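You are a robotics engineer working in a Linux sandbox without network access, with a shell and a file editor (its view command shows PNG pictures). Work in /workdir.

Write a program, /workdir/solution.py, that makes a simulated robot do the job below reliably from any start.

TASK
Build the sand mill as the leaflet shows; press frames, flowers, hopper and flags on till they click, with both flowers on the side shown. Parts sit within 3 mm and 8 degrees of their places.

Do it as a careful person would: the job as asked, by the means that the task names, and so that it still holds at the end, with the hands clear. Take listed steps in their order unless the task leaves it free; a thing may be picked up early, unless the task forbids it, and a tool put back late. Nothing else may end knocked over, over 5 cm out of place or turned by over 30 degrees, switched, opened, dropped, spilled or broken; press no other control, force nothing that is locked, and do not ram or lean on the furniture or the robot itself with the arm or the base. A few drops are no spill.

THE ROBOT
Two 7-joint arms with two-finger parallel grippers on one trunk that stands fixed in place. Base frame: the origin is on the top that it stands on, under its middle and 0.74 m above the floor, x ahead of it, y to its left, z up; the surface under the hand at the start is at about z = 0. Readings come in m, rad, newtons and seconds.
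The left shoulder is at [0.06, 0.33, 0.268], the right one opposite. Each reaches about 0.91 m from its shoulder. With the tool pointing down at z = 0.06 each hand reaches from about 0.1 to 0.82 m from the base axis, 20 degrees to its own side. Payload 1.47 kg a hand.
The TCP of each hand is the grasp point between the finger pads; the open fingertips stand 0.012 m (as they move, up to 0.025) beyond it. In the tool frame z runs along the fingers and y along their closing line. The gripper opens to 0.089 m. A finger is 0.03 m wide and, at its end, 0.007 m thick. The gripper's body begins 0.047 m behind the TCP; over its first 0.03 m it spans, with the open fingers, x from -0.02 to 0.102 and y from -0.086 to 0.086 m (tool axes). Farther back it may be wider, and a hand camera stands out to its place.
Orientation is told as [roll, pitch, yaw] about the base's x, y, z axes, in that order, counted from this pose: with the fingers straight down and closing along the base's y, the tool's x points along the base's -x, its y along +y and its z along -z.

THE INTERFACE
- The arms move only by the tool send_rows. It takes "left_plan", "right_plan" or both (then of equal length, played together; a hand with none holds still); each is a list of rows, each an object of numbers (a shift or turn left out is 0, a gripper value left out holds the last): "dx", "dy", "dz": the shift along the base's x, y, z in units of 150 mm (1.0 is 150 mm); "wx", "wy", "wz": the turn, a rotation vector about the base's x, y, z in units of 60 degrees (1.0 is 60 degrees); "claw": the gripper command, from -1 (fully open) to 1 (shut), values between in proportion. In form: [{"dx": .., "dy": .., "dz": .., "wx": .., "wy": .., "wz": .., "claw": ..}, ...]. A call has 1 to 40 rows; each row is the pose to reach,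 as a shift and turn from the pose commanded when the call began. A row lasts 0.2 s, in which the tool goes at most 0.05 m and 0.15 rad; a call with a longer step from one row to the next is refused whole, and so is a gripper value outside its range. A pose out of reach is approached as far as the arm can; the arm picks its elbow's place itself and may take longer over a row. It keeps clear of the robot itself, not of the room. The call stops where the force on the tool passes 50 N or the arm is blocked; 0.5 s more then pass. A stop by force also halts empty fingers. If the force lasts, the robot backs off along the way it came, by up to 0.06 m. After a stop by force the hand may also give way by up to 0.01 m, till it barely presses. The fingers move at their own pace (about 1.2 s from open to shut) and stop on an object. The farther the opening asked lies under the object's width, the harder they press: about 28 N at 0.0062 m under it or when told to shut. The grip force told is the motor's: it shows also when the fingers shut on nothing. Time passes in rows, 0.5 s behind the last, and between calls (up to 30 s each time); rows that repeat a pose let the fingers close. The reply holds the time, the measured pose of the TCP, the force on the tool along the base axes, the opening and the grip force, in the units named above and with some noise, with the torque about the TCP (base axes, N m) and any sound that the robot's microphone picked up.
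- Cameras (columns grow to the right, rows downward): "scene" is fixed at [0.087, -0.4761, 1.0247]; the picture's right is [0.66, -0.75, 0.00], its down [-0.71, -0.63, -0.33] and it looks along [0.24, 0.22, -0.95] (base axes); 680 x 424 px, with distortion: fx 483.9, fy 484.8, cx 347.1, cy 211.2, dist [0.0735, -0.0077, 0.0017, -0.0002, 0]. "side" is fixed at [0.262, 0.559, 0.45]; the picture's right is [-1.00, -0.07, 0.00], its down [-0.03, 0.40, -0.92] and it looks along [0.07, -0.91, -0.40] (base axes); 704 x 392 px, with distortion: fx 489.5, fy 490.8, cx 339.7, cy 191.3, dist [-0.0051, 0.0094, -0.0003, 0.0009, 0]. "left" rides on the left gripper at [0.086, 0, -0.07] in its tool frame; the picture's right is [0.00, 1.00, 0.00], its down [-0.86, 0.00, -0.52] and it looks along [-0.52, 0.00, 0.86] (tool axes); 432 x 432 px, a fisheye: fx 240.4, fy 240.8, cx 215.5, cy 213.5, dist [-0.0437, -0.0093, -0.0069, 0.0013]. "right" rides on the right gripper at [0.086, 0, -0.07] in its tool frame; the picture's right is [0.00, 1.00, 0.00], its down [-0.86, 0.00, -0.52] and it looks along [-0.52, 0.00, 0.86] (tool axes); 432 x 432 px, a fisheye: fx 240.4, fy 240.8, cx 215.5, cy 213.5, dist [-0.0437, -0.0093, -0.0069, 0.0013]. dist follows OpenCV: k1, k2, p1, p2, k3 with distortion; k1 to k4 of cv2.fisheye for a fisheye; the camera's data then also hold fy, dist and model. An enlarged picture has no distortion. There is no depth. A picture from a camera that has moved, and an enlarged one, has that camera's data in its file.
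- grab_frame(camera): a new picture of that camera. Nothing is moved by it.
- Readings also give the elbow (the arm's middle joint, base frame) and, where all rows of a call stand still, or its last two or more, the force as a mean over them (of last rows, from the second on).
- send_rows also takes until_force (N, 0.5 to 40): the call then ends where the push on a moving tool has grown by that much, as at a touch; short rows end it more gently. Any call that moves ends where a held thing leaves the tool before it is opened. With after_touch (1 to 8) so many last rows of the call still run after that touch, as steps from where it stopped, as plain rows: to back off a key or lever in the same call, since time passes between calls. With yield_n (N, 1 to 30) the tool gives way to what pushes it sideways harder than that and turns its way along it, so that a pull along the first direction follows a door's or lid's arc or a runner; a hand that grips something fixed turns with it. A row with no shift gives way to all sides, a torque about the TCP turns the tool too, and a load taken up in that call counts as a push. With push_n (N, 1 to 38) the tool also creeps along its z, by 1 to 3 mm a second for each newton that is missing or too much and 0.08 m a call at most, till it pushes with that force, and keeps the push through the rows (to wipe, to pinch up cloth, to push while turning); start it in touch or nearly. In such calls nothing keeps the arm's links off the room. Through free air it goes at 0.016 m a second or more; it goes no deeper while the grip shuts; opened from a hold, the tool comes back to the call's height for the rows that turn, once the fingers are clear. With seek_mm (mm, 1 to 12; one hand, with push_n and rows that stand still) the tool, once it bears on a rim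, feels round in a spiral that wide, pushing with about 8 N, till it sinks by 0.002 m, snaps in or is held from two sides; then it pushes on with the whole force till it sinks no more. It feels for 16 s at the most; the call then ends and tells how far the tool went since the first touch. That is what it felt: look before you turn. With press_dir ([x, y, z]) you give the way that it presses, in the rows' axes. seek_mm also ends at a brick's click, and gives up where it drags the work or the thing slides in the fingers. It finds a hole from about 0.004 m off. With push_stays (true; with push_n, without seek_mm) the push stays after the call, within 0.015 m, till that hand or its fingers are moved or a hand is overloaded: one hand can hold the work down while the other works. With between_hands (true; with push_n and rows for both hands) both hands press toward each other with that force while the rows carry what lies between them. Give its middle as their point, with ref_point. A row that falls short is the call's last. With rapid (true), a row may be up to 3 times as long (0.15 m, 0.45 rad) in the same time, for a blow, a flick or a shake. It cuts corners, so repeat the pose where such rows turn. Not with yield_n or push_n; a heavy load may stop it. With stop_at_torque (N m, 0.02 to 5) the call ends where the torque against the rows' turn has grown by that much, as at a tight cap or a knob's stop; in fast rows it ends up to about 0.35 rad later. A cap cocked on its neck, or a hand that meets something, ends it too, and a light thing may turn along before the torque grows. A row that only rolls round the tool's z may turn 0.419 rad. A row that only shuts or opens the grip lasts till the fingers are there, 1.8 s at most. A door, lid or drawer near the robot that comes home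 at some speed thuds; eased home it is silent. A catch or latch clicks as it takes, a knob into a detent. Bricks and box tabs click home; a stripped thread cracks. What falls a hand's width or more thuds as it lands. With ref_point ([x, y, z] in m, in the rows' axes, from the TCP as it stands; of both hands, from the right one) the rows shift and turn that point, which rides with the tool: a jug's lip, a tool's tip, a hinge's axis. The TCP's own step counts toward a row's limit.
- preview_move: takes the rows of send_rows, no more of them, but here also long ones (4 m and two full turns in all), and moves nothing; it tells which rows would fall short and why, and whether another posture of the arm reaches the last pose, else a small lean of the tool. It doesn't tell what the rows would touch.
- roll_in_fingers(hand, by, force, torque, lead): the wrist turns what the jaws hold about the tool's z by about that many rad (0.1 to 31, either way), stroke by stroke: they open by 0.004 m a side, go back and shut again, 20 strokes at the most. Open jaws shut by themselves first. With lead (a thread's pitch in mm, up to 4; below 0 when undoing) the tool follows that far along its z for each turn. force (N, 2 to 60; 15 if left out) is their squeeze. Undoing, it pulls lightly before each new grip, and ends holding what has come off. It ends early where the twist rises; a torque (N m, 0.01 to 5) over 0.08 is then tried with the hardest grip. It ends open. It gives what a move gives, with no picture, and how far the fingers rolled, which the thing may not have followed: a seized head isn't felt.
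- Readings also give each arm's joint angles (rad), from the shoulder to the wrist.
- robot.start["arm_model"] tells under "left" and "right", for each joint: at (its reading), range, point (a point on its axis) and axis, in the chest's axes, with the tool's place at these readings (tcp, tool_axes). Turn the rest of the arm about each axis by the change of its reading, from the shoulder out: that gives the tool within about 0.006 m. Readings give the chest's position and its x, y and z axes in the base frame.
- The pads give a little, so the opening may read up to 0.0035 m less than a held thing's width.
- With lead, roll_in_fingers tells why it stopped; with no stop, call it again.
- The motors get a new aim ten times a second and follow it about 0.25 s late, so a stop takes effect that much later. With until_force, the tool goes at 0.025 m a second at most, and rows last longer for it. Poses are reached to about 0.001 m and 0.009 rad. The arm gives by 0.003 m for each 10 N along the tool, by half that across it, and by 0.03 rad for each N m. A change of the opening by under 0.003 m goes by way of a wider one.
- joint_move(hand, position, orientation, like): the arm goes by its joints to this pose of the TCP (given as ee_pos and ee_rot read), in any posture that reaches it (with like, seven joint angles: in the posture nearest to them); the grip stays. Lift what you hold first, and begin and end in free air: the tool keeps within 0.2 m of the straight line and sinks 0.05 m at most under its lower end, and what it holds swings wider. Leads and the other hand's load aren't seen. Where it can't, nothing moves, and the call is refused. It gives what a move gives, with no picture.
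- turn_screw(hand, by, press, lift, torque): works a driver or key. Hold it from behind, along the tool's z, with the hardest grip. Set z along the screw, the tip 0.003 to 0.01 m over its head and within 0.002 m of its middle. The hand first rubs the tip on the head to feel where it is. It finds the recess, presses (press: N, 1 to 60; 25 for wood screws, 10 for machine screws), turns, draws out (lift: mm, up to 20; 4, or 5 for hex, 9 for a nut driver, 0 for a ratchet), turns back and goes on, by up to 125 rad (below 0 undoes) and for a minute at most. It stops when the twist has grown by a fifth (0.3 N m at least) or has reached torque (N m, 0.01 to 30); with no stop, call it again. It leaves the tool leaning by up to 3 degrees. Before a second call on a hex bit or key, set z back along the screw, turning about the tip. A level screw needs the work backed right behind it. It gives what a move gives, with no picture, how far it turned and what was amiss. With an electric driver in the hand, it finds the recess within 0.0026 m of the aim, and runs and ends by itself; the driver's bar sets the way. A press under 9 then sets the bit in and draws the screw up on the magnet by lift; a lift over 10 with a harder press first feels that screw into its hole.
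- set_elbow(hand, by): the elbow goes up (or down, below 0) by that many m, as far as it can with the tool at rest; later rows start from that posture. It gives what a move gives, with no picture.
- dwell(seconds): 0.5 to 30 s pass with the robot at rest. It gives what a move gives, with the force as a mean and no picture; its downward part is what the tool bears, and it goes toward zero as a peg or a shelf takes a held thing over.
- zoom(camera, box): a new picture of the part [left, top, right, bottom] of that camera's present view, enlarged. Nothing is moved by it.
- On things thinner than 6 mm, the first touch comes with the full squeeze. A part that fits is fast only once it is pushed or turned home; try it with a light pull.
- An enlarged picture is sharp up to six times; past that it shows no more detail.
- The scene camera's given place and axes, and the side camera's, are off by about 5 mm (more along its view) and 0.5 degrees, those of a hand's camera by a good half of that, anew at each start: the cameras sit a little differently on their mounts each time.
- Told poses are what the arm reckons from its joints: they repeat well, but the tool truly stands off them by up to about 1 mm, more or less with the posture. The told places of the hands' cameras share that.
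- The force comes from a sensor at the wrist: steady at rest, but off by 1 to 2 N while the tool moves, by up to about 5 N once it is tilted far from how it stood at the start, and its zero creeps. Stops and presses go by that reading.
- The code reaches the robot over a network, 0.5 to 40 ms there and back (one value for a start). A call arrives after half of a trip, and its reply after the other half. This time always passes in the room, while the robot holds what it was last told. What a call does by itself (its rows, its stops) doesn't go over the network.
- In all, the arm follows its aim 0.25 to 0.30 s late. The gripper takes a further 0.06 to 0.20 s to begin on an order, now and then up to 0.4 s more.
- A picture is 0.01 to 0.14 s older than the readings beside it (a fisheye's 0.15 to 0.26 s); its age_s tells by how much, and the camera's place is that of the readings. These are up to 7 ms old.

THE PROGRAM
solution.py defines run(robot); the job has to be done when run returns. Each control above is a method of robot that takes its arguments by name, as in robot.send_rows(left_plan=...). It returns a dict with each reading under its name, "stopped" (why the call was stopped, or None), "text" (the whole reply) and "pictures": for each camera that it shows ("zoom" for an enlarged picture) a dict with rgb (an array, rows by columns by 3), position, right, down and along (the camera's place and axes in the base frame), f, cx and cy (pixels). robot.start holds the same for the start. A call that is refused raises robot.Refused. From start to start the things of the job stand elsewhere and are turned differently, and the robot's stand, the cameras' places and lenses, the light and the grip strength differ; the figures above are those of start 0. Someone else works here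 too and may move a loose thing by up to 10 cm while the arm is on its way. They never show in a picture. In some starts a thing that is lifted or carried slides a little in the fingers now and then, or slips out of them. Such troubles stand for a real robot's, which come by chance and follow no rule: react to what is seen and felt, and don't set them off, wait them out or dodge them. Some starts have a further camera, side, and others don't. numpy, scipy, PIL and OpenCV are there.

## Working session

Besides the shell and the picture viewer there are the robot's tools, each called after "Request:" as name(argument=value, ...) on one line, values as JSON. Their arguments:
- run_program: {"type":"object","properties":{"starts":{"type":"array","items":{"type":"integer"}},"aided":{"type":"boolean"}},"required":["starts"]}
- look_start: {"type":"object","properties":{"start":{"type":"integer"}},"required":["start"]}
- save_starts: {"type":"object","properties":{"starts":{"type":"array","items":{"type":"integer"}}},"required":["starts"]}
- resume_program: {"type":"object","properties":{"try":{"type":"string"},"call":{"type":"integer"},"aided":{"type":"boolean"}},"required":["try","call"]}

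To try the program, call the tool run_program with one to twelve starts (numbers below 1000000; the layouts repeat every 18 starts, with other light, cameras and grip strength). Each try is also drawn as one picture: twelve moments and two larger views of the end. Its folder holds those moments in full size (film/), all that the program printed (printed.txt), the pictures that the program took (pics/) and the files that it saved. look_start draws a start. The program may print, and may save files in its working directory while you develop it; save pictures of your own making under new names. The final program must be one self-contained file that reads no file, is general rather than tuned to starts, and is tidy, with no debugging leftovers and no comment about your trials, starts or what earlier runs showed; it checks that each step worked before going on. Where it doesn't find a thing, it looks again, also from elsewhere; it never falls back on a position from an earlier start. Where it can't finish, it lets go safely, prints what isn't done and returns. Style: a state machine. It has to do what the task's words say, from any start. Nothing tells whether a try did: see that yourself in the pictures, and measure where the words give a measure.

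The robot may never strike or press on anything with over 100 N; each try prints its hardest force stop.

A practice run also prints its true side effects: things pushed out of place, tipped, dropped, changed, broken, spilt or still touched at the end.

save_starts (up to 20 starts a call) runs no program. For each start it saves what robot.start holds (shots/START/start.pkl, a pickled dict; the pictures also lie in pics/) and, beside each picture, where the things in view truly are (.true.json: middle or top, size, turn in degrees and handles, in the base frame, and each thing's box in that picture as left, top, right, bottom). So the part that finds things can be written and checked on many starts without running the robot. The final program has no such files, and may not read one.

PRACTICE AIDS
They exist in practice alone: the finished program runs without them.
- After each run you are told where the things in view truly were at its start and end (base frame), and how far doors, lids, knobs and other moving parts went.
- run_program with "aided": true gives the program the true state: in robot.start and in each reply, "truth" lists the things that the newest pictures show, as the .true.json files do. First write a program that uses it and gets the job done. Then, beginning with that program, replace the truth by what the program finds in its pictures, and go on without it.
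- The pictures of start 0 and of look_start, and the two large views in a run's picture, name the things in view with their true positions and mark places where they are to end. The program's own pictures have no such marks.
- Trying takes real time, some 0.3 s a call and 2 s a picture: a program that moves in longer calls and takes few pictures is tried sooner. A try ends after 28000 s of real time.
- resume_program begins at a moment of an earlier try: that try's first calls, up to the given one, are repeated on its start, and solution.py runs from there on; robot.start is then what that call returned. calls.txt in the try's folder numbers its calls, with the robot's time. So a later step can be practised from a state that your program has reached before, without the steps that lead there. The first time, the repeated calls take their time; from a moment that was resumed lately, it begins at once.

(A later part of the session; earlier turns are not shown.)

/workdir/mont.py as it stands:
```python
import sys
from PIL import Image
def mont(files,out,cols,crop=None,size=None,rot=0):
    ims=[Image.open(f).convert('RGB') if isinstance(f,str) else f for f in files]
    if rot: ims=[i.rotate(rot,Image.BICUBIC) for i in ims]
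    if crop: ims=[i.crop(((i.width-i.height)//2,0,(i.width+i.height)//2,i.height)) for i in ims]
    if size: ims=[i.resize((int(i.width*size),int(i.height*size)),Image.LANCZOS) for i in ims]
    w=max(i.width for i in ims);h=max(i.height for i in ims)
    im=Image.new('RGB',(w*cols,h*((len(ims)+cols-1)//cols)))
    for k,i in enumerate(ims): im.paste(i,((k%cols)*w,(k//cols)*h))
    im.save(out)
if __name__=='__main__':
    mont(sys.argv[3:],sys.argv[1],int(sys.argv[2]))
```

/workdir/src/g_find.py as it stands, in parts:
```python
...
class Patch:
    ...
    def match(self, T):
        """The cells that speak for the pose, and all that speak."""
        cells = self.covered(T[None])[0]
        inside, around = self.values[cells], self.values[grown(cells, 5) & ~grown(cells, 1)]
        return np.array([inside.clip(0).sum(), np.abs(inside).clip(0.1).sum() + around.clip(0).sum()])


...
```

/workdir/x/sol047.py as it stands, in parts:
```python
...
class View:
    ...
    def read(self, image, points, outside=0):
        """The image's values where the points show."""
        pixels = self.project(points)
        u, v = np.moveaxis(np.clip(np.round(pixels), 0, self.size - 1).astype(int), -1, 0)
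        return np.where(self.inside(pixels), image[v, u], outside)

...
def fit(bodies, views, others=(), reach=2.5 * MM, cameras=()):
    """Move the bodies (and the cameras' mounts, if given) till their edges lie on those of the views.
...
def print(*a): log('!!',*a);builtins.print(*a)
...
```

```bash
cd /workdir; sed -n 772,860p runs/047_start121/out.txt | cut -c1-190; python3 mont.py m0.png 2 runs/047_start121/fit0{49,77,78,79,80,81}.jpg
```

```text
   #777 t=1183.2 cpu 0.0 send_rows until_force=4 left (340.4 -57.0 264.3 | -34.5 9.8 28.0) F[-0.1, 1.1, -0.5] w18.7/0
   #778 t=1184.8 cpu 0.0 send_rows  left (340.2 -56.8 263.8 | -34.4 9.8 28.0) F[-1.1, 2.4, -0.4] w6.2/27
   #779 t=1186.2 cpu 0.0 send_rows  right (376.7 -87.0 232.9 | 20.1 52.3 -24.8) F[2.3, -2.1, -1.8] w20.7/0
   #780 t=1187.3 cpu 0.0 send_rows  right (381.7 -93.7 238.8 | 20.2 52.3 -24.8) F[2.6, -2.3, -1.9] w20.7/0
   #781 t=1190.3 cpu 0.0 send_rows  right (423.7 -142.6 284.5 | 20.1 52.3 -24.8) F[2.4, -2.3, -1.9] w20.7/0
== 781 INSERT clicks 6
   #782 t=1195.0 cpu 0.3 joint_move  right (285.4 -539.0 285.5 | 0.2 -18.8 80.0) F[1.6, -1.7, -1.1] w20.7/0 q[-0.92 -0.40 -0.01 2.26 0.23 1.52 0.78] dq 0.02
   #783 t=1199.8 cpu 0.1 joint_move  left (313.9 -313.3 314.8 | 0.5 30.2 176.7) F[-0.5, 1.0, 0.0] w6.2/27 q[1.37 0.68 -0.03 0.95 -0.50 1.37 1.36] dq 0.03
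   #784 t=1202.4 cpu 0.6 joint_move  right (195.9 -511.8 331.4 | -2.9 -24.0 51.6) F[1.7, -1.4, -0.7] w20.7/0 q[-0.91 -0.79 -0.28 2.40 0.21 1.64 1.16] dq 0.00
   #785 t=1203.6 cpu 0.0 joint_move  right (137.3 -458.3 337.9 | -0.2 -39.0 29.9) F[1.5, -1.4, -0.8] w20.7/0 q[-0.90 -1.19 -0.55 2.55 0.18 1.76 1.54] dq 0.01
   #786 t=1205.5 cpu 0.0 send_rows  left (314.2 -313.4 284.6 | 0.5 30.1 176.7) F[-0.2, 0.9, 0.4] w6.2/27
  fit77 flag s 0.51 c 0.59 n 153 v2 (323.2 -311.6 203.6 | 2.6 1.2 -92.9) moved [2.7 2.1 -2.1 | 1.3 -2.6 0.5]
  fit77 roof s 0.72 c 0.91 n 833 v2 (316.2 -354.5 169.9 | -0.0 0.0 87.0) moved [-1.6 0.4 0.2 | -0.0 -0.0 0.3]
  HOLD (-33.1 -3.0 74.7 | 152.5 -1.8 90.3)
   #790 t=1209.9 cpu 2.2 send_rows  left (313.3 -312.9 276.9 | 2.2 27.6 177.6) F[-0.2, 1.0, -0.2] w6.2/28
  fit78 flag s 0.51 c 0.46 n 157 v2 (318.9 -312.2 194.9 | 1.2 0.9 -91.5) moved [0.6 1.0 -0.0 | 1.0 -1.1 1.4]
  fit78 roof s 0.70 c 0.91 n 809 v2 (316.2 -354.0 169.9 | 0.0 0.0 87.0) moved [0.0 0.5 0.0 | -0.0 0.0 0.0]
!! INSERT: the flag is not where it was expected
== 793 RECOVER clicks 6
   #794 t=1215.0 cpu 2.7 send_rows  left (313.7 -312.5 314.7 | 0.5 30.0 176.7) F[-0.3, 0.9, -0.3] w6.2/27
== 794 INSERT clicks 6
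   #795 t=1216.1 cpu 0.3 joint_move  left (314.9 -313.8 317.2 | 1.8 27.3 176.7) F[-0.1, 0.9, -0.3] w6.2/28 q[1.34 0.68 -0.00 0.93 -0.45 1.37 1.33] dq 0.01
   #796 t=1218.3 cpu 0.5 send_rows  left (315.3 -313.5 287.4 | 1.8 27.4 176.7) F[-0.2, 1.1, 0.0] w6.2/27
  fit79 flag s 0.52 c 0.62 n 142 v2 (320.5 -312.4 205.4 | 0.7 0.9 -92.9) moved [0.4 0.9 0.1 | 0.7 -0.9 0.6]
  fit79 roof s 0.71 c 0.91 n 847 v2 (316.1 -354.1 169.8 | -0.0 0.0 87.0) moved [-1.7 0.8 0.1 | -0.0 -0.0 0.3]
  HOLD (-32.7 -3.9 74.7 | 153.4 -2.7 90.1)
   #800 t=1222.8 cpu 2.2 send_rows  left (313.9 -312.7 275.6 | 2.8 26.8 177.2) F[-0.4, 1.0, 0.1] w6.2/28
  fit80 flag s 0.53 c 0.46 n 147 v2 (318.7 -311.8 194.1 | 0.7 0.9 -92.4) moved [0.2 0.6 -0.0 | 0.8 -0.5 0.5]
  fit80 roof s 0.69 c 0.91 n 803 v2 (316.1 -353.9 169.9 | 0.0 0.0 87.0) moved [0.0 0.2 0.1 | -0.0 0.0 0.1]
!! INSERT: the flag is not where it was expected
== 803 RECOVER clicks 6
   #804 t=1228.2 cpu 2.8 send_rows  left (314.9 -313.2 316.5 | 1.8 27.2 177.1) F[0.1, 1.0, -0.1] w6.2/28
== 804 SURVEY clicks 6
   #805 t=1231.3 cpu 0.1 joint_move  left (330.6 15.7 461.2 | -16.0 -8.2 87.7) F[0.0, 0.7, 0.2] w6.2/28 q[1.19 -0.19 -0.11 1.61 -0.34 1.69 -0.60] dq 0.12
   #806 t=1233.1 cpu 0.0 joint_move  left (285.1 172.8 435.4 | 3.2 -6.8 36.5) F[0.2, 0.8, 0.1] w6.2/27 q[1.32 -0.64 -0.33 1.95 -0.32 1.86 -1.53] dq 0.03
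   #807 t=1234.9 cpu 0.0 joint_move  left (212.6 281.9 365.3 | -0.3 11.0 -19.8) F[0.8, 1.0, 0.4] w6.2/28 q[1.26 -1.07 -0.42 2.29 -0.26 2.02 -2.51] dq 0.01
   #808 t=1236.2 cpu 0.2 joint_move  right (164.5 -417.2 340.4 | 10.9 -25.8 33.2) F[1.6, -1.6, -0.9] w20.7/0 q[-0.55 -1.16 -0.41 2.50 0.11 1.84 1.84] dq 0.01
   #809 t=1237.3 cpu 0.0 joint_move  right (172.0 -375.0 348.0 | 13.9 -10.8 39.7) F[1.8, -1.6, -1.2] w20.7/0 q[-0.21 -1.14 -0.27 2.45 0.05 1.93 2.13] dq 0.02
   #810 t=1239.2 cpu 0.0 joint_move  right (164.8 -337.1 357.9 | 10.0 3.0 45.9) F[1.9, -1.1, -0.7] w20.7/0 q[0.10 -1.11 -0.12 2.40 -0.01 2.01 2.40] dq 0.01
   #811 t=1240.2 cpu 0.0 joint_move  right (147.7 -306.7 372.3 | -0.1 13.2 50.1) F[2.3, -1.0, -0.2] w20.7/0 q[0.36 -1.10 0.06 2.35 -0.07 2.09 2.62] dq 0.09
   #813 t=1241.3 cpu 0.0 grab_frame right
   #814 t=1246.4 cpu 0.2 joint_move  right (440.4 -304.4 372.4 | 0.0 13.2 -119.9) F[1.7, -1.1, -0.6] w20.7/0 q[-0.03 -0.41 -0.02 2.07 0.20 1.38 -1.13] dq 0.03
   #816 t=1247.4 cpu 0.0 grab_frame right
   #817 t=1249.8 cpu 0.1 joint_move  right (220.8 -576.8 371.7 | 0.1 13.1 120.0) F[2.0, -0.8, -0.4] w20.7/0 q[-0.95 -0.81 -0.02 2.35 -0.03 1.37 0.09] dq 0.03
   #819 t=1250.9 cpu 0.0 grab_frame right
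   #820 t=1252.5 cpu 0.2 joint_move  right (227.8 -553.1 405.2 | 4.5 10.2 169.8) F[1.9, -0.8, -0.2] w20.7/0 q[-0.51 -0.83 -0.26 2.22 -0.17 1.54 -0.53] dq 0.01
   #821 t=1254.0 cpu 0.0 joint_move  right (229.4 -551.8 415.6 | 5.0 6.5 -142.3) F[1.7, -1.0, -0.3] w20.7/0 q[-0.09 -0.85 -0.48 2.10 -0.29 1.70 -1.16] dq 0.01
   #822 t=1255.4 cpu 0.0 joint_move  right (244.1 -564.6 403.5 | 1.8 6.8 -95.9) F[1.8, -1.2, -0.6] w20.7/0 q[0.33 -0.87 -0.71 1.97 -0.42 1.85 -1.78] dq 0.01
   #823 t=1256.8 cpu 0.0 joint_move  right (277.4 -575.7 372.7 | 0.1 13.0 -49.7) F[1.5, -1.0, -0.4] w20.7/0 q[0.76 -0.89 -0.94 1.84 -0.55 2.02 -2.40] dq 0.01
   #825 t=1257.9 cpu 0.0 grab_frame right
   #826 t=1260.2 cpu 0.1 joint_move  left (415.3 220.5 371.4 | 0.0 13.2 99.8) F[0.0, 1.2, -0.4] w6.2/27 q[0.18 -0.43 -0.02 2.08 0.21 1.42 -1.26] dq 0.02
   #828 t=1261.2 cpu 0.0 grab_frame left
   #829 t=1265.8 cpu 0.2 joint_move  left (227.2 227.9 372.0 | 0.1 13.2 -110.2) F[0.8, 1.1, 0.2] w6.2/28 q[0.75 -0.87 0.04 2.31 -0.19 1.80 1.96] dq 0.07
   #831 t=1266.8 cpu 0.0 grab_frame left
   REFUSED joint_move joint_move was refused: it found no way there; nothing moved
   #832 t=1270.3 cpu 0.2 joint_move  left (196.3 137.5 373.8 | -0.0 -8.7 104.4) F[1.0, 1.2, 0.3] w6.2/27 q[0.95 -0.67 0.04 2.18 -0.03 1.78 -0.35] dq 0.03
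   #833 t=1273.6 cpu 0.0 joint_move  left (137.5 55.3 372.0 | -0.1 12.8 -40.0) F[0.7, 1.3, 0.0] w6.2/27 q[1.20 -0.47 0.00 2.05 0.11 1.76 -2.63] dq 0.00
   #835 t=1274.7 cpu 0.0 grab_frame left
   #836 t=1277.0 cpu 0.1 joint_move  left (260.1 -185.6 371.5 | -0.1 13.0 30.1) F[0.2, 1.2, -0.2] w6.2/27 q[1.07 0.27 0.04 1.32 0.21 1.54 -1.51] dq 0.04
   #838 t=1278.0 cpu 0.0 grab_frame left
  FIND orange wheel None [[(70, 0.2, 66), (32, 0.23, 129), (92, 0.21, 334), (126, 0.15, 202)], [(70, 0.19, 65), (109, 0.26, 99)], (0.44, 0.42), [(26, 0.4, 221), (42, 0.48, 167), (140, 0.5, 1
  FIND spade (361.0 -296.7 4.0 | -0.6 0.7 83.7) [[(0, 0.51, 442), (79, 0.31, 291), (0, 0.5, 442)], [(0, 0.51, 442)], (0.75, 0.72)]
== 844 INSERT clicks 6
   #845 t=1290.1 cpu 0.8 joint_move  left (315.6 -313.1 317.0 | 2.7 26.5 176.9) F[-0.1, 1.1, 0.0] w6.2/28 q[1.35 0.66 -0.03 0.96 -0.41 1.34 1.32] dq 0.03
   #846 t=1292.5 cpu 0.6 joint_move  right (209.4 -544.9 409.7 | -5.6 11.6 -118.6) F[2.2, -1.6, -1.0] w20.7/0 q[0.30 -0.91 -0.70 1.95 -0.34 1.98 -1.39] dq 0.02
   #847 t=1294.4 cpu 0.0 joint_move  right (171.8 -494.8 433.1 | -12.6 5.7 172.2) F[1.6, -1.4, -0.4] w20.7/0 q[-0.14 -0.95 -0.47 2.05 -0.14 1.95 -0.36] dq 0.01
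   #848 t=1296.3 cpu 0.0 joint_move  right (170.4 -447.1 435.6 | -12.7 -6.4 103.1) F[1.5, -1.4, -0.8] w20.7/0 q[-0.56 -0.99 -0.23 2.15 0.05 1.92 0.68] dq 0.00
   #849 t=1298.2 cpu 0.0 joint_move  right (196.0 -424.4 415.0 | 0.2 -13.9 30.0) F[1.9, -1.3, -0.5] w20.7/0 q[-1.01 -1.02 0.00 2.25 0.26 1.89 1.69] dq 0.00
   #850 t=1300.2 cpu 0.0 send_rows  left (315.7 -313.3 287.3 | 2.8 26.5 176.9) F[0.0, 1.1, -0.2] w6.2/28
  fit81 flag s 0.51 c 0.51 n 130 v2 (319.4 -312.9 205.5 | 0.2 0.4 -93.5) moved [-0.3 0.4 -0.2 | 0.4 -0.3 -0.2]
  fit81 roof s 0.70 c 0.94 n 784 v2 (316.0 -354.0 169.8 | 0.0 -0.0 87.0) moved [-1.7 0.8 0.1 | 0.0 0.0 0.4]
!! INSERT: the flag is not where it was expected
== 853 RECOVER clicks 6
   #854 t=1305.5 cpu 2.9 send_rows  left (315.9 -313.0 317.0 | 2.7 26.5 176.8) F[-0.2, 0.9, -0.4] w6.2/28
== 854 PUT_DOWN clicks 6
   #855 t=1309.5 cpu 2.3 joint_move  right (285.2 -539.4 285.7 | -0.1 -19.0 80.1) F[1.9, -1.2, -1.1] w20.7/0 q[-0.91 -0.41 -0.03 2.26 0.23 1.52 0.78] dq 0.03
   #856 t=1311.9 cpu 0.7 joint_move  left (407.9 -7.1 209.8 | -74.6 9.1 145.5) F[0.7, 0.7, 0.4] w6.2/28 q[1.11 0.57 0.15 1.69 -1.03 1.87 1.04] dq 0.01
   REFUSED joint_move joint_move was refused: it found no way there; nothing moved
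   #857 t=1313.1 cpu 0.0 joint_move  left (415.4 82.9 248.8 | -104.0 -7.4 140.6) F[0.7, 0.8, 0.5] w6.2/28 q[0.99 0.53 0.24 2.05 -1.35 2.13 0.89] dq 0.01
   #858 t=1314.3 cpu 0.0 joint_move  left (397.6 117.5 294.2 | -130.6 -20.2 139.8) F[0.5, 0.7, 0.4] w6.2/28 q[0.87 0.48 0.34 2.41 -1.65 2.40 0.76] dq 0.02
   #859 t=1316.5 cpu 0.0 joint_move  left (217.0 -105.0 103.4 | -54.4 49.0 129.1) F[0.1, 0.8, -0.2] w6.2/27 q[1.17 0.57 0.58 2.05 -1.29 1.64 2.04] dq 0.01
   #860 t=1321.6 cpu 0.0 send_rows until_force=3 left (217.6 -104.8 61.5 | -54.4 49.1 129.2) F[-0.1, 0.8, 0.5] w6.2/27 stopped in row 23 (left hand): the force on the tool changed by as much
   #861 t=1323.0 cpu 0.0 send_rows  left (217.6 -104.7 61.5 | -54.4 49.1 129.2) F[-0.2, 0.7, 0.2] w18.7/0
   #862 t=1324.1 cpu 0.0 send_rows  left (208.8 -106.6 65.5 | -54.4 49.1 129.2) F[0.0, 0.7, 0.0] w18.7/0
   #863 t=1325.7 cpu 0.0 send_rows  left (162.2 -115.3 85.1 | -54.3 49.1 129.2) F[0.0, 0.7, -0.2] w18.7/0
  fit82 flag s 0.09 c 0.01 n 226 v2 (283.8 -63.4 5.7 | 91.5 4.3 -64.7) moved [-1.9 6.0 0.1 | -23.9 -11.9 -3.2]
!! PUT_DOWN: the flag is not where it was expected
== 866 RECOVER clicks 6
== 866 SURVEY clicks 6
```

View /workdir/m0.png

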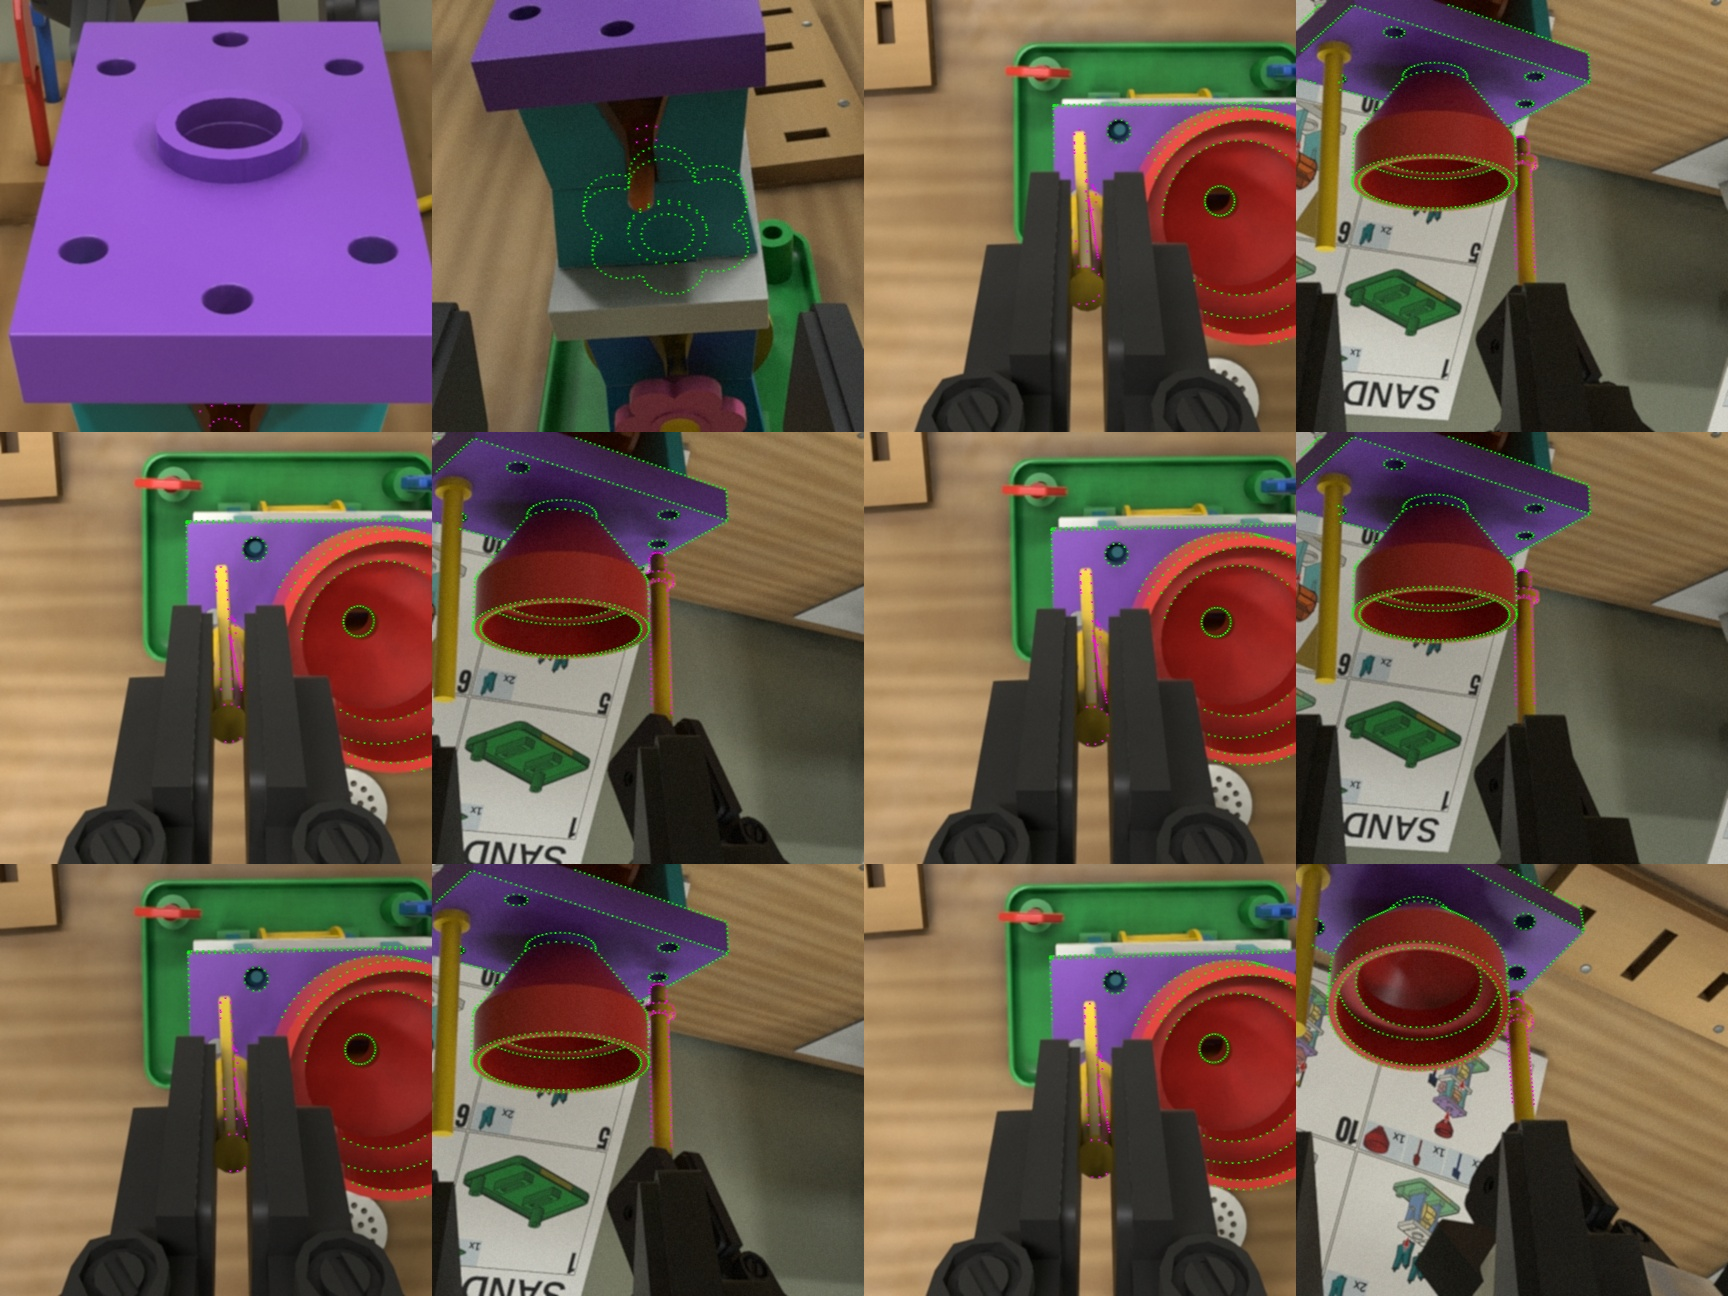

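```bash
cd /workdir; cat > x/sc.py <<'E'
import re,glob
rows=[]
for f in sorted(glob.glob('runs/04[3-9]_start*/out.txt')+glob.glob('runs/05*_start*/out.txt')):
    L=open(f).read().split('\n')
    for i,l in enumerate(L):
        m=re.match(r'  fit(\d+) (.*) s ([\d.]+) c ([\d.]+) n (\d+)',l)
        if m and float(m[3])+float(m[4])<1.18:
            bad=any(x.startswith('!!') for x in L[i+1:i+3])
            first=not L[i-1].startswith('  fit'+m[1]+' ')
            if first or int(m[5])>60: rows.append((float(m[3])+float(m[4]),f[5:-8],m[1],m[2],m[3],m[4],m[5],bad))
for r in sorted(rows): print('%.2f'%r[0],*r[1:])
E
python3 x/sc.py; sed -n 470,500p runs/047_start121/out.txt | cut -c1-220
```

```text
0.00 047_start109 33 roof 0.00 0.00 830 True
0.04 048_start118 5 flower 0.04 0.00 405 True
0.05 044_start91 51 hopper 0.05 0.00 727 True
0.07 044_start97 36 flower 0.06 0.01 292 True
0.10 047_start121 82 flag 0.09 0.01 226 True
0.13 047_start121 49 flower 0.12 0.01 214 True
0.38 043_start75 2 hopper 0.11 0.27 708 True
0.77 043_start76 45 flower 0.12 0.65 442 True
0.87 043_start74 48 flower 0.25 0.62 358 True
0.88 044_start95 62 flag 0.37 0.51 128 True
0.90 043_start75 53 flower 0.24 0.66 299 True
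0.94 043_start74 47 orange wheel 0.21 0.73 161 True
0.96 043_start75 56 floor 0.31 0.65 735 True
0.97 043_start75 55 floor 0.31 0.66 739 True
0.97 047_start121 78 flag 0.51 0.46 157 True
0.99 047_start121 80 flag 0.53 0.46 147 True
1.00 043_start75 52 orange wheel 0.30 0.70 161 True
1.02 043_start75 59 floor 0.28 0.74 867 True
1.02 044_start97 55 hopper 0.21 0.81 694 True
1.02 047_start121 81 flag 0.51 0.51 130 True
1.07 043_start76 43 yellow wheel 0.45 0.62 210 False
1.08 047_start121 53 orange wheel 0.46 0.62 73 False
1.10 047_start121 77 flag 0.51 0.59 153 False
1.11 043_start76 47 flower 0.54 0.57 351 True
1.14 044_start95 60 flag 0.46 0.68 210 False
1.14 044_start99 66 flag 0.55 0.59 117 False
1.14 047_start121 79 flag 0.52 0.62 142 False
1.15 044_start105 69 flag 0.59 0.56 133 False
1.16 047_start121 48 orange wheel 0.46 0.70 51 False
1.16 044_start91 49 hopper 0.28 0.88 759 True
1.17 044_start105 38 flower 0.65 0.52 318 False
   #472 t=687.3 cpu 0.0 send_rows  right (312.2 -423.9 143.0 | -36.5 78.2 -129.1) F[1.7, -2.3, -2.0] w36.3/28
   #473 t=688.4 cpu 0.1 send_rows  left (322.6 -237.2 154.7 | 0.6 70.2 86.9) F[-0.5, 0.4, -0.9] w0.0/15
   #474 t=689.4 cpu 0.2 joint_move  left (322.6 -237.2 154.7 | 0.6 70.2 86.9) F[-0.5, 0.3, -0.9] w0.0/16 q[0.97 0.37 0.02 2.11 2.16 0.75 -2.57] dq 0.02
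   #475 t=690.5 cpu 0.0 send_rows  left (321.0 -265.8 144.5 | 0.6 70.1 86.8) F[-0.4, 0.6, -1.0] w0.0/16
  fit48 orange wheel s 0.46 c 0.70 n 51 v2 (316.7 -356.3 138.8 | -90.7 12.8 177.1) moved [-1.7 0.6 0.2 | 0.7 -0.1 0.9]
  fit48 floor s 0.61 c 0.88 n 221 v2 (316.7 -353.9 96.0 | -0.0 0.0 -93.7) moved [-1.7 3.0 0.2 | 0.0 0.0 -0.1]
  CHECK orange wheel 2.4 mm 1.2 deg (2.4 0.2 138.6 | -90.7 12.8 -89.2)
   #479 t=693.7 cpu 0.6 send_rows  left (317.3 -285.3 136.9 | 0.6 70.2 86.9) F[-0.5, 0.3, -0.7] w0.0/16
   #480 t=696.1 cpu 0.0 send_rows  left (317.0 -290.2 134.7 | 0.6 70.2 86.9) F[-0.5, 0.7, -0.9] w0.0/16
   #481 t=697.2 cpu 0.0 send_rows  right (311.9 -426.9 142.5 | -36.4 78.2 -128.4) F[1.8, -1.9, -2.3] w36.3/28
   #483 t=699.4 cpu 0.0 send_rows  left (317.1 -290.9 134.8 | 0.6 70.1 86.9) F[-0.6, 0.4, -0.9] w0.0/16 right (312.3 -425.6 143.0 | -36.4 78.2 -128.4) F[1.8, -2.2, -2.4] w36.3/28
   #484 t=700.6 cpu 0.0 send_rows  left (317.1 -291.0 134.8 | 0.6 70.2 86.9) F[-0.6, 0.4, -0.9] w0.0/16 right (312.2 -425.0 142.7 | -36.4 78.2 -128.4) F[1.7, -2.5, -2.2] w36.3/28
   #485 t=701.7 cpu 0.0 send_rows  left (317.0 -292.0 134.6 | 0.6 70.2 86.9) F[-0.6, 0.5, -1.2] w0.0/16 right (312.5 -424.1 142.8 | -36.4 78.2 -128.4) F[1.7, -2.3, -2.2] w36.3/28
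   #486 t=702.9 cpu 0.0 send_rows  left (317.0 -291.9 134.6 | 0.6 70.2 86.9) F[-0.6, 0.6, -0.9] w0.0/16 right (312.6 -422.9 142.8 | -36.4 78.2 -128.4) F[1.7, -2.5, -2.0] w36.3/28
   #487 t=704.0 cpu 0.0 send_rows  left (317.0 -291.7 134.6 | 0.6 70.2 86.8) F[-0.5, 1.1, -0.9] w0.0/16 right (312.9 -421.7 142.9 | -36.4 78.2 -128.4) F[1.6, -2.8, -2.0] w36.3/28
   #488 t=705.2 cpu 0.0 send_rows  left (317.0 -291.5 134.9 | 0.6 70.2 86.8) F[-0.3, 2.2, -0.8] w0.0/16 right (313.0 -420.3 142.8 | -36.3 78.2 -128.4) F[1.6, -3.9, -1.9] w36.3/28
   #489 t=706.3 cpu 0.0 send_rows  left (316.6 -290.7 134.8 | 0.6 70.1 87.0) F[-0.1, 3.6, -1.4] w0.0/16 right (313.0 -419.5 142.7 | -36.1 78.1 -128.2) F[1.7, -5.5, -2.0] w36.3/28
   #490 t=707.5 cpu 0.0 send_rows  left (316.6 -290.5 134.8 | 0.6 70.1 86.9) F[-0.3, 1.3, -1.1] w0.0/16 right (313.0 -419.8 142.6 | -36.4 78.2 -128.4) F[1.6, -3.3, -2.1] w36.3/28
   #491 t=708.9 cpu 0.0 send_rows  right (313.0 -419.8 142.6 | -36.4 78.2 -128.5) F[1.7, -2.4, -2.1] w52.3/0
   #492 t=710.0 cpu 0.0 send_rows  right (312.9 -430.0 144.3 | -36.5 78.2 -128.5) F[1.8, -2.0, -1.8] w52.3/0
   #493 t=711.5 cpu 0.0 send_rows  right (311.2 -479.1 152.6 | -36.3 78.2 -128.4) F[1.7, -1.9, -1.8] w52.3/0
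   #494 t=713.3 cpu 0.0 send_rows  left (322.4 -237.0 154.9 | 0.5 70.2 86.8) F[-0.5, 0.4, -1.2] w0.0/16
== 494 INSPECT clicks 3
  fit49 flower s 0.12 c 0.01 n 214 v2 (319.4 -395.5 136.9 | 87.1 30.6 -3.9) moved [3.4 -0.7 -1.7 | -2.5 0.7 1.2]
  fit49 orange wheel s 0.44 c 0.62 n 17 v2 (317.5 -357.9 138.6 | -90.0 12.7 176.8) moved [-0.9 -1.0 -0.0 | 0.0 -0.0 0.4]
!! INSPECT: the flower is not where it was expected
== 497 RECOVER clicks 3
== 497 SURVEY clicks 3
   #498 t=717.2 cpu 0.7 joint_move  left (144.3 -80.7 390.0 | -46.3 38.1 -21.5) F[0.4, 0.4, -0.6] w0.0/16 q[1.10 -0.35 -0.18 2.20 0.96 1.39 -2.54] dq 0.02
   #499 t=718.6 cpu 0.0 joint_move  left (148.8 95.5 386.5 | -23.3 22.3 -26.1) F[0.4, 0.6, -0.4] w0.0/16 q[1.19 -0.71 -0.31 2.24 0.34 1.70 -2.52] dq 0.01
   #500 t=719.7 cpu 0.0 joint_move  left (176.9 188.4 375.6 | -11.3 16.3 -24.4) F[0.6, 0.5, -0.5] w0.0/16 q[1.23 -0.89 -0.37 2.27 0.04 1.86 -2.52] dq 0.01
```

```bash
cd /workdir; diff x/src047/m_job.py src/m_job.py; sed -n 452,471p runs/047_start121/out.txt | cut -c1-220; sed -n 478,492p runs/047_start121/calls.txt | cut -c1-200
```

```text
46a47
>                 self.world.berth += 3 * MM * isinstance(trouble, Refusal)
88a90
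>         self.world.berth = 0.0
139c141
<         self.world.tight = False
---
>         self.world.tight = 0
255c257
<         if off < 2.8 * MM and angle < 7 * DEG:
---
>         if seat.takes(part, site):
268a271
>         self.world.tight = 1
   #456 t=669.3 cpu 0.0 send_rows  left (317.0 -292.0 134.9 | 0.6 70.2 86.7) F[-0.6, 1.4, -1.1] w0.0/16 right (312.9 -421.8 142.8 | -33.4 78.3 -125.8) F[1.4, -3.4, -1.5] w36.3/28
   #457 t=670.6 cpu 0.0 send_rows  right (312.9 -421.8 142.8 | -33.4 78.3 -125.8) F[1.5, -2.3, -1.7] w52.3/0
   #458 t=671.8 cpu 0.0 send_rows  right (313.0 -431.6 144.6 | -33.4 78.3 -125.8) F[1.4, -1.7, -1.7] w52.3/0
   #459 t=673.4 cpu 0.0 send_rows  right (311.0 -480.9 153.0 | -33.3 78.3 -125.7) F[1.6, -2.0, -2.0] w52.3/0
   #460 t=675.1 cpu 0.0 send_rows  left (323.4 -236.9 155.1 | 0.5 70.2 86.8) F[-0.3, 0.2, -0.9] w0.0/16
== 460 INSPECT clicks 3
  fit46 flower s 0.74 c 0.97 n 213 v2 (314.0 -393.9 140.0 | 102.9 36.6 3.3) moved [-2.0 0.9 1.4 | 10.8 6.5 -0.2]
  fit46 orange wheel s 0.38 c 0.67 n 18 v2 (317.9 -356.2 138.6 | -90.0 12.7 176.5) moved [-0.5 0.7 0.0 | -0.0 0.0 0.1]
  CHECK flower 2.2 mm 12.6 deg (37.9 -1.6 140.0 | 102.9 36.6 96.8)
== 463 RESEAT clicks 3
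   #464 t=677.9 cpu 0.7 send_rows  right (311.0 -480.5 152.9 | -33.4 78.3 -125.8) F[1.8, -2.2, -1.9] w52.3/0
   #465 t=678.9 cpu 0.1 joint_move  right (310.5 -480.7 167.2 | -0.8 70.0 -94.3) F[1.2, -2.4, -2.1] w52.3/0 q[-1.02 0.30 -0.02 2.15 0.57 1.81 -2.77] dq 0.02
   #466 t=679.9 cpu 0.0 send_rows  right (311.8 -461.2 160.9 | -0.9 70.0 -94.3) F[1.2, -1.7, -1.8] w52.3/0
  fit47 flower s 0.70 c 0.95 n 222 v2 (313.7 -393.6 140.3 | 103.0 36.6 3.4) moved [-2.3 1.2 1.7 | 10.9 6.5 -0.2]
  fit47 orange wheel s 0.41 c 0.67 n 18 v2 (317.0 -356.2 138.6 | -90.0 12.7 176.6) moved [-1.4 0.7 0.0 | 0.0 0.0 0.2]
  CHECK flower 2.0 mm 12.7 deg (37.6 -1.1 140.2 | 103.0 36.6 96.8)
   #470 t=682.4 cpu 0.3 send_rows  right (311.3 -464.1 149.7 | -36.4 78.2 -129.0) F[1.6, -2.3, -1.7] w52.3/0
   #471 t=685.8 cpu 0.0 send_rows until_force=4 right (312.2 -423.8 143.1 | -36.6 78.2 -129.1) F[1.7, -2.2, -1.9] w52.3/0
   #472 t=687.3 cpu 0.0 send_rows  right (312.2 -423.9 143.0 | -36.5 78.2 -129.1) F[1.7, -2.3, -2.0] w36.3/28
   #473 t=688.4 cpu 0.1 send_rows  left (322.6 -237.2 154.7 | 0.6 70.2 86.9) F[-0.5, 0.4, -0.9] w0.0/15
478 691.6 s zoom
479 693.7 s send_rows
480 696.1 s send_rows
481 697.2 s send_rows
482 698.2 s dwell
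483 699.4 s send_rows
484 700.6 s send_rows
485 701.7 s send_rows
486 702.9 s send_rows
487 704.0 s send_rows
488 705.2 s send_rows
489 706.3 s send_rows
490 707.5 s send_rows
491 708.9 s send_rows
492 710.0 s send_rows
```

```bash
cd /workdir; sed -n 418,453p runs/047_start121/out.txt | cut -c1-220; python3 mont.py m0.png 2 runs/047_start121/fit0{42,43,44,45,46,47}.jpg; grep -h "CHECK flower" runs/04[47]_start*/out.txt | awk '{print $3,$5}' | sort -k2 -n | tr '\n' ';'
```

```text
   #421 t=627.6 cpu 0.0 send_rows until_force=3 right (312.9 -425.3 158.0 | -0.2 44.1 -93.6) F[0.6, -1.7, -0.5] w36.3/28
   #423 t=629.8 cpu 0.0 send_rows  left (316.8 -293.6 134.9 | 0.7 70.2 86.7) F[-0.4, 2.0, -0.6] w0.0/16 right (313.1 -424.9 157.7 | -0.1 44.2 -93.6) F[0.7, -2.4, 1.3] w36.3/28
   #424 t=630.9 cpu 0.0 send_rows  left (316.6 -293.9 135.8 | 0.7 70.2 86.8) F[-0.5, 2.8, -0.7] w0.0/16 right (312.2 -423.7 157.3 | -0.1 44.1 -93.7) F[1.1, -3.3, 1.5] w36.3/28
   #425 t=632.2 cpu 0.0 send_rows  left (317.0 -294.0 135.7 | 0.7 70.2 86.8) F[-0.5, 4.8, -0.6] w0.0/16 right (312.4 -422.7 157.4 | -0.4 44.2 -94.0) F[-0.4, -5.5, 1.4] w36.3/28
   #426 t=633.3 cpu 0.0 send_rows  left (316.8 -293.7 135.7 | 0.7 70.2 86.7) F[-0.8, 1.7, -0.8] w0.0/16 right (312.4 -422.9 157.6 | -0.4 44.3 -94.0) F[-0.1, -2.8, -0.1] w36.3/28
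   #427 t=634.7 cpu 0.0 send_rows  right (312.4 -422.9 157.6 | -0.4 44.3 -94.0) F[0.4, -1.6, -1.1] w51.9/0
   #428 t=635.8 cpu 0.0 send_rows  right (311.7 -429.5 164.9 | -0.4 44.3 -94.0) F[0.6, -1.0, -1.3] w51.9/0
   #429 t=637.6 cpu 0.0 send_rows  right (309.7 -464.8 200.6 | -0.4 44.3 -94.0) F[0.6, -1.4, -1.2] w51.9/0
   #430 t=639.5 cpu 0.0 send_rows  left (322.6 -236.9 154.9 | 0.6 70.1 87.2) F[-0.8, 0.2, -1.1] w0.0/16
== 430 RESEAT clicks 3
   #431 t=640.8 cpu 0.3 send_rows  right (309.7 -464.8 200.6 | -0.4 44.3 -93.9) F[0.9, -1.1, -1.2] w51.9/0
   #432 t=642.2 cpu 0.1 joint_move  right (310.5 -481.2 167.5 | 0.1 70.0 -93.4) F[1.1, -1.8, -1.7] w51.9/0 q[-1.02 0.30 -0.02 2.15 0.57 1.81 -2.77] dq 0.02
   #433 t=643.1 cpu 0.0 send_rows  right (311.9 -461.5 160.6 | 0.0 70.0 -93.5) F[0.9, -1.9, -1.7] w51.9/0
  fit44 flower s 0.73 c 0.96 n 222 v2 (313.7 -395.3 140.0 | 102.7 36.0 3.2) moved [-2.3 -0.5 1.4 | 10.6 5.9 -0.1]
  fit44 orange wheel s 0.37 c 0.56 n 20 v2 (317.5 -356.6 138.6 | -90.0 12.7 176.5) moved [-0.9 0.3 0.0 | 0.0 -0.0 0.0]
  CHECK flower 2.1 mm 12.2 deg (38.9 -1.4 140.0 | 102.7 36.0 96.8)
   #437 t=645.6 cpu 0.2 send_rows  right (311.6 -465.7 149.3 | -33.0 78.1 -125.4) F[1.4, -2.2, -1.3] w51.9/0
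   #438 t=649.0 cpu 0.0 send_rows until_force=4 right (312.6 -426.3 143.2 | -33.1 78.1 -125.5) F[1.5, -2.0, -2.0] w51.9/0
   #439 t=650.5 cpu 0.0 send_rows  right (313.0 -426.3 143.1 | -33.3 78.3 -125.7) F[1.3, -2.1, -1.7] w36.3/28
   #440 t=651.6 cpu 0.1 send_rows  left (322.3 -237.2 154.7 | 0.7 70.1 87.2) F[-0.6, 0.5, -1.0] w0.0/16
   #441 t=652.5 cpu 0.1 joint_move  left (322.3 -237.2 154.7 | 0.7 70.1 87.2) F[-0.7, 0.5, -0.9] w0.0/15 q[0.98 0.37 0.01 2.12 2.17 0.75 -2.57] dq 0.01
   #442 t=653.5 cpu 0.0 send_rows  left (320.1 -265.3 144.7 | 0.6 70.1 87.1) F[-0.7, 0.5, -0.9] w0.0/16
  fit45 orange wheel s 0.46 c 0.73 n 50 v2 (317.2 -357.1 139.5 | -91.6 12.9 177.3) moved [-1.2 -0.2 0.9 | 1.6 -0.3 1.2]
  fit45 floor s 0.64 c 0.89 n 225 v2 (316.6 -355.3 96.0 | -0.0 0.0 -94.1) moved [-1.8 1.6 0.2 | 0.0 0.0 -0.5]
  CHECK orange wheel 2.1 mm 2.4 deg (1.8 0.7 139.3 | -91.6 12.9 -88.6)
   #446 t=656.7 cpu 0.5 send_rows  left (318.3 -286.6 137.1 | 0.7 70.2 86.7) F[-0.5, 0.6, -0.8] w0.0/16
   #447 t=659.0 cpu 0.0 send_rows  left (318.1 -291.7 134.9 | 0.6 70.2 86.7) F[-0.5, 0.3, -0.8] w0.0/16
   #448 t=660.2 cpu 0.0 send_rows  right (312.6 -428.4 142.8 | -33.4 78.3 -125.8) F[1.5, -2.0, -1.8] w36.3/28
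   #450 t=662.4 cpu 0.0 send_rows  left (317.1 -292.5 134.8 | 0.6 70.2 86.7) F[-0.5, 0.6, -0.9] w0.0/16 right (311.8 -427.4 142.9 | -33.3 78.3 -125.7) F[1.6, -2.2, -1.6] w36.3/28
   #451 t=663.5 cpu 0.0 send_rows  left (317.1 -292.5 134.9 | 0.6 70.2 86.7) F[-0.6, 0.6, -0.9] w0.0/16 right (312.1 -426.2 142.7 | -33.4 78.3 -125.8) F[1.5, -2.2, -1.5] w36.3/28
   #452 t=664.7 cpu 0.0 send_rows  left (317.1 -292.5 134.9 | 0.6 70.2 86.7) F[-0.5, 0.7, -0.8] w0.0/16 right (312.1 -425.3 143.0 | -33.4 78.3 -125.8) F[1.4, -2.3, -1.4] w36.3/28
   #453 t=665.8 cpu 0.0 send_rows  left (317.1 -292.2 134.9 | 0.6 70.2 86.7) F[-0.7, 0.9, -0.6] w0.0/16 right (312.2 -423.7 143.1 | -33.4 78.3 -125.8) F[1.4, -2.9, -1.4] w36.3/28
   #454 t=667.0 cpu 0.0 send_rows  left (317.1 -292.7 134.8 | 0.6 70.2 86.7) F[-0.4, 2.1, -0.8] w0.0/16 right (312.5 -422.2 142.8 | -33.3 78.3 -125.7) F[1.4, -4.0, -1.6] w36.3/28
   #455 t=668.1 cpu 0.0 send_rows  left (317.0 -292.3 134.9 | 0.7 70.1 86.8) F[-0.2, 5.0, -0.9] w0.0/22 right (312.9 -421.5 142.9 | -32.9 78.2 -125.4) F[1.3, -6.7, -1.6] w36.3/28
   #456 t=669.3 cpu 0.0 send_rows  left (317.0 -292.0 134.9 | 0.6 70.2 86.7) F[-0.6, 1.4, -1.1] w0.0/16 right (312.9 -421.8 142.8 | -33.4 78.3 -125.8) F[1.4, -3.4, -1.5] w36.3/28
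   #457 t=670.6 cpu 0.0 send_rows  right (312.9 -421.8 142.8 | -33.4 78.3 -125.8) F[1.5, -2.3, -1.7] w52.3/0
0.5 0.1;1.9 0.1;1.0 0.2;1.2 0.2;1.4 0.2;1.0 0.3;1.5 0.3;1.9 0.3;0.3 0.4;0.3 0.4;0.4 0.4;0.6 0.4;0.7 0.4;0.9 0.4;1.0 0.4;1.3 0.4;1.8 0.4;2.2 0.4;0.2 0.5;0.7 0.5;0.8 0.5;0.9 0.5;1.1 0.5;1.7 0.5;0.5 0.6;0.7 0.6;0.5 0.7;0.6 0.7;0.7 0.7;0.8 0.7;0.8 0.7;1.3 0.7;1.3 0.7;1.0 0.8;1.2 0.8;1.6 0.9;1.9 0.9;0.6 1.0;0.8 1.1;1.4 1.2;1.7 1.4;1.2 1.5;0.6 1.6;0.8 3.3;2.1 12.2;2.2 12.6;2.0 12.7;
```

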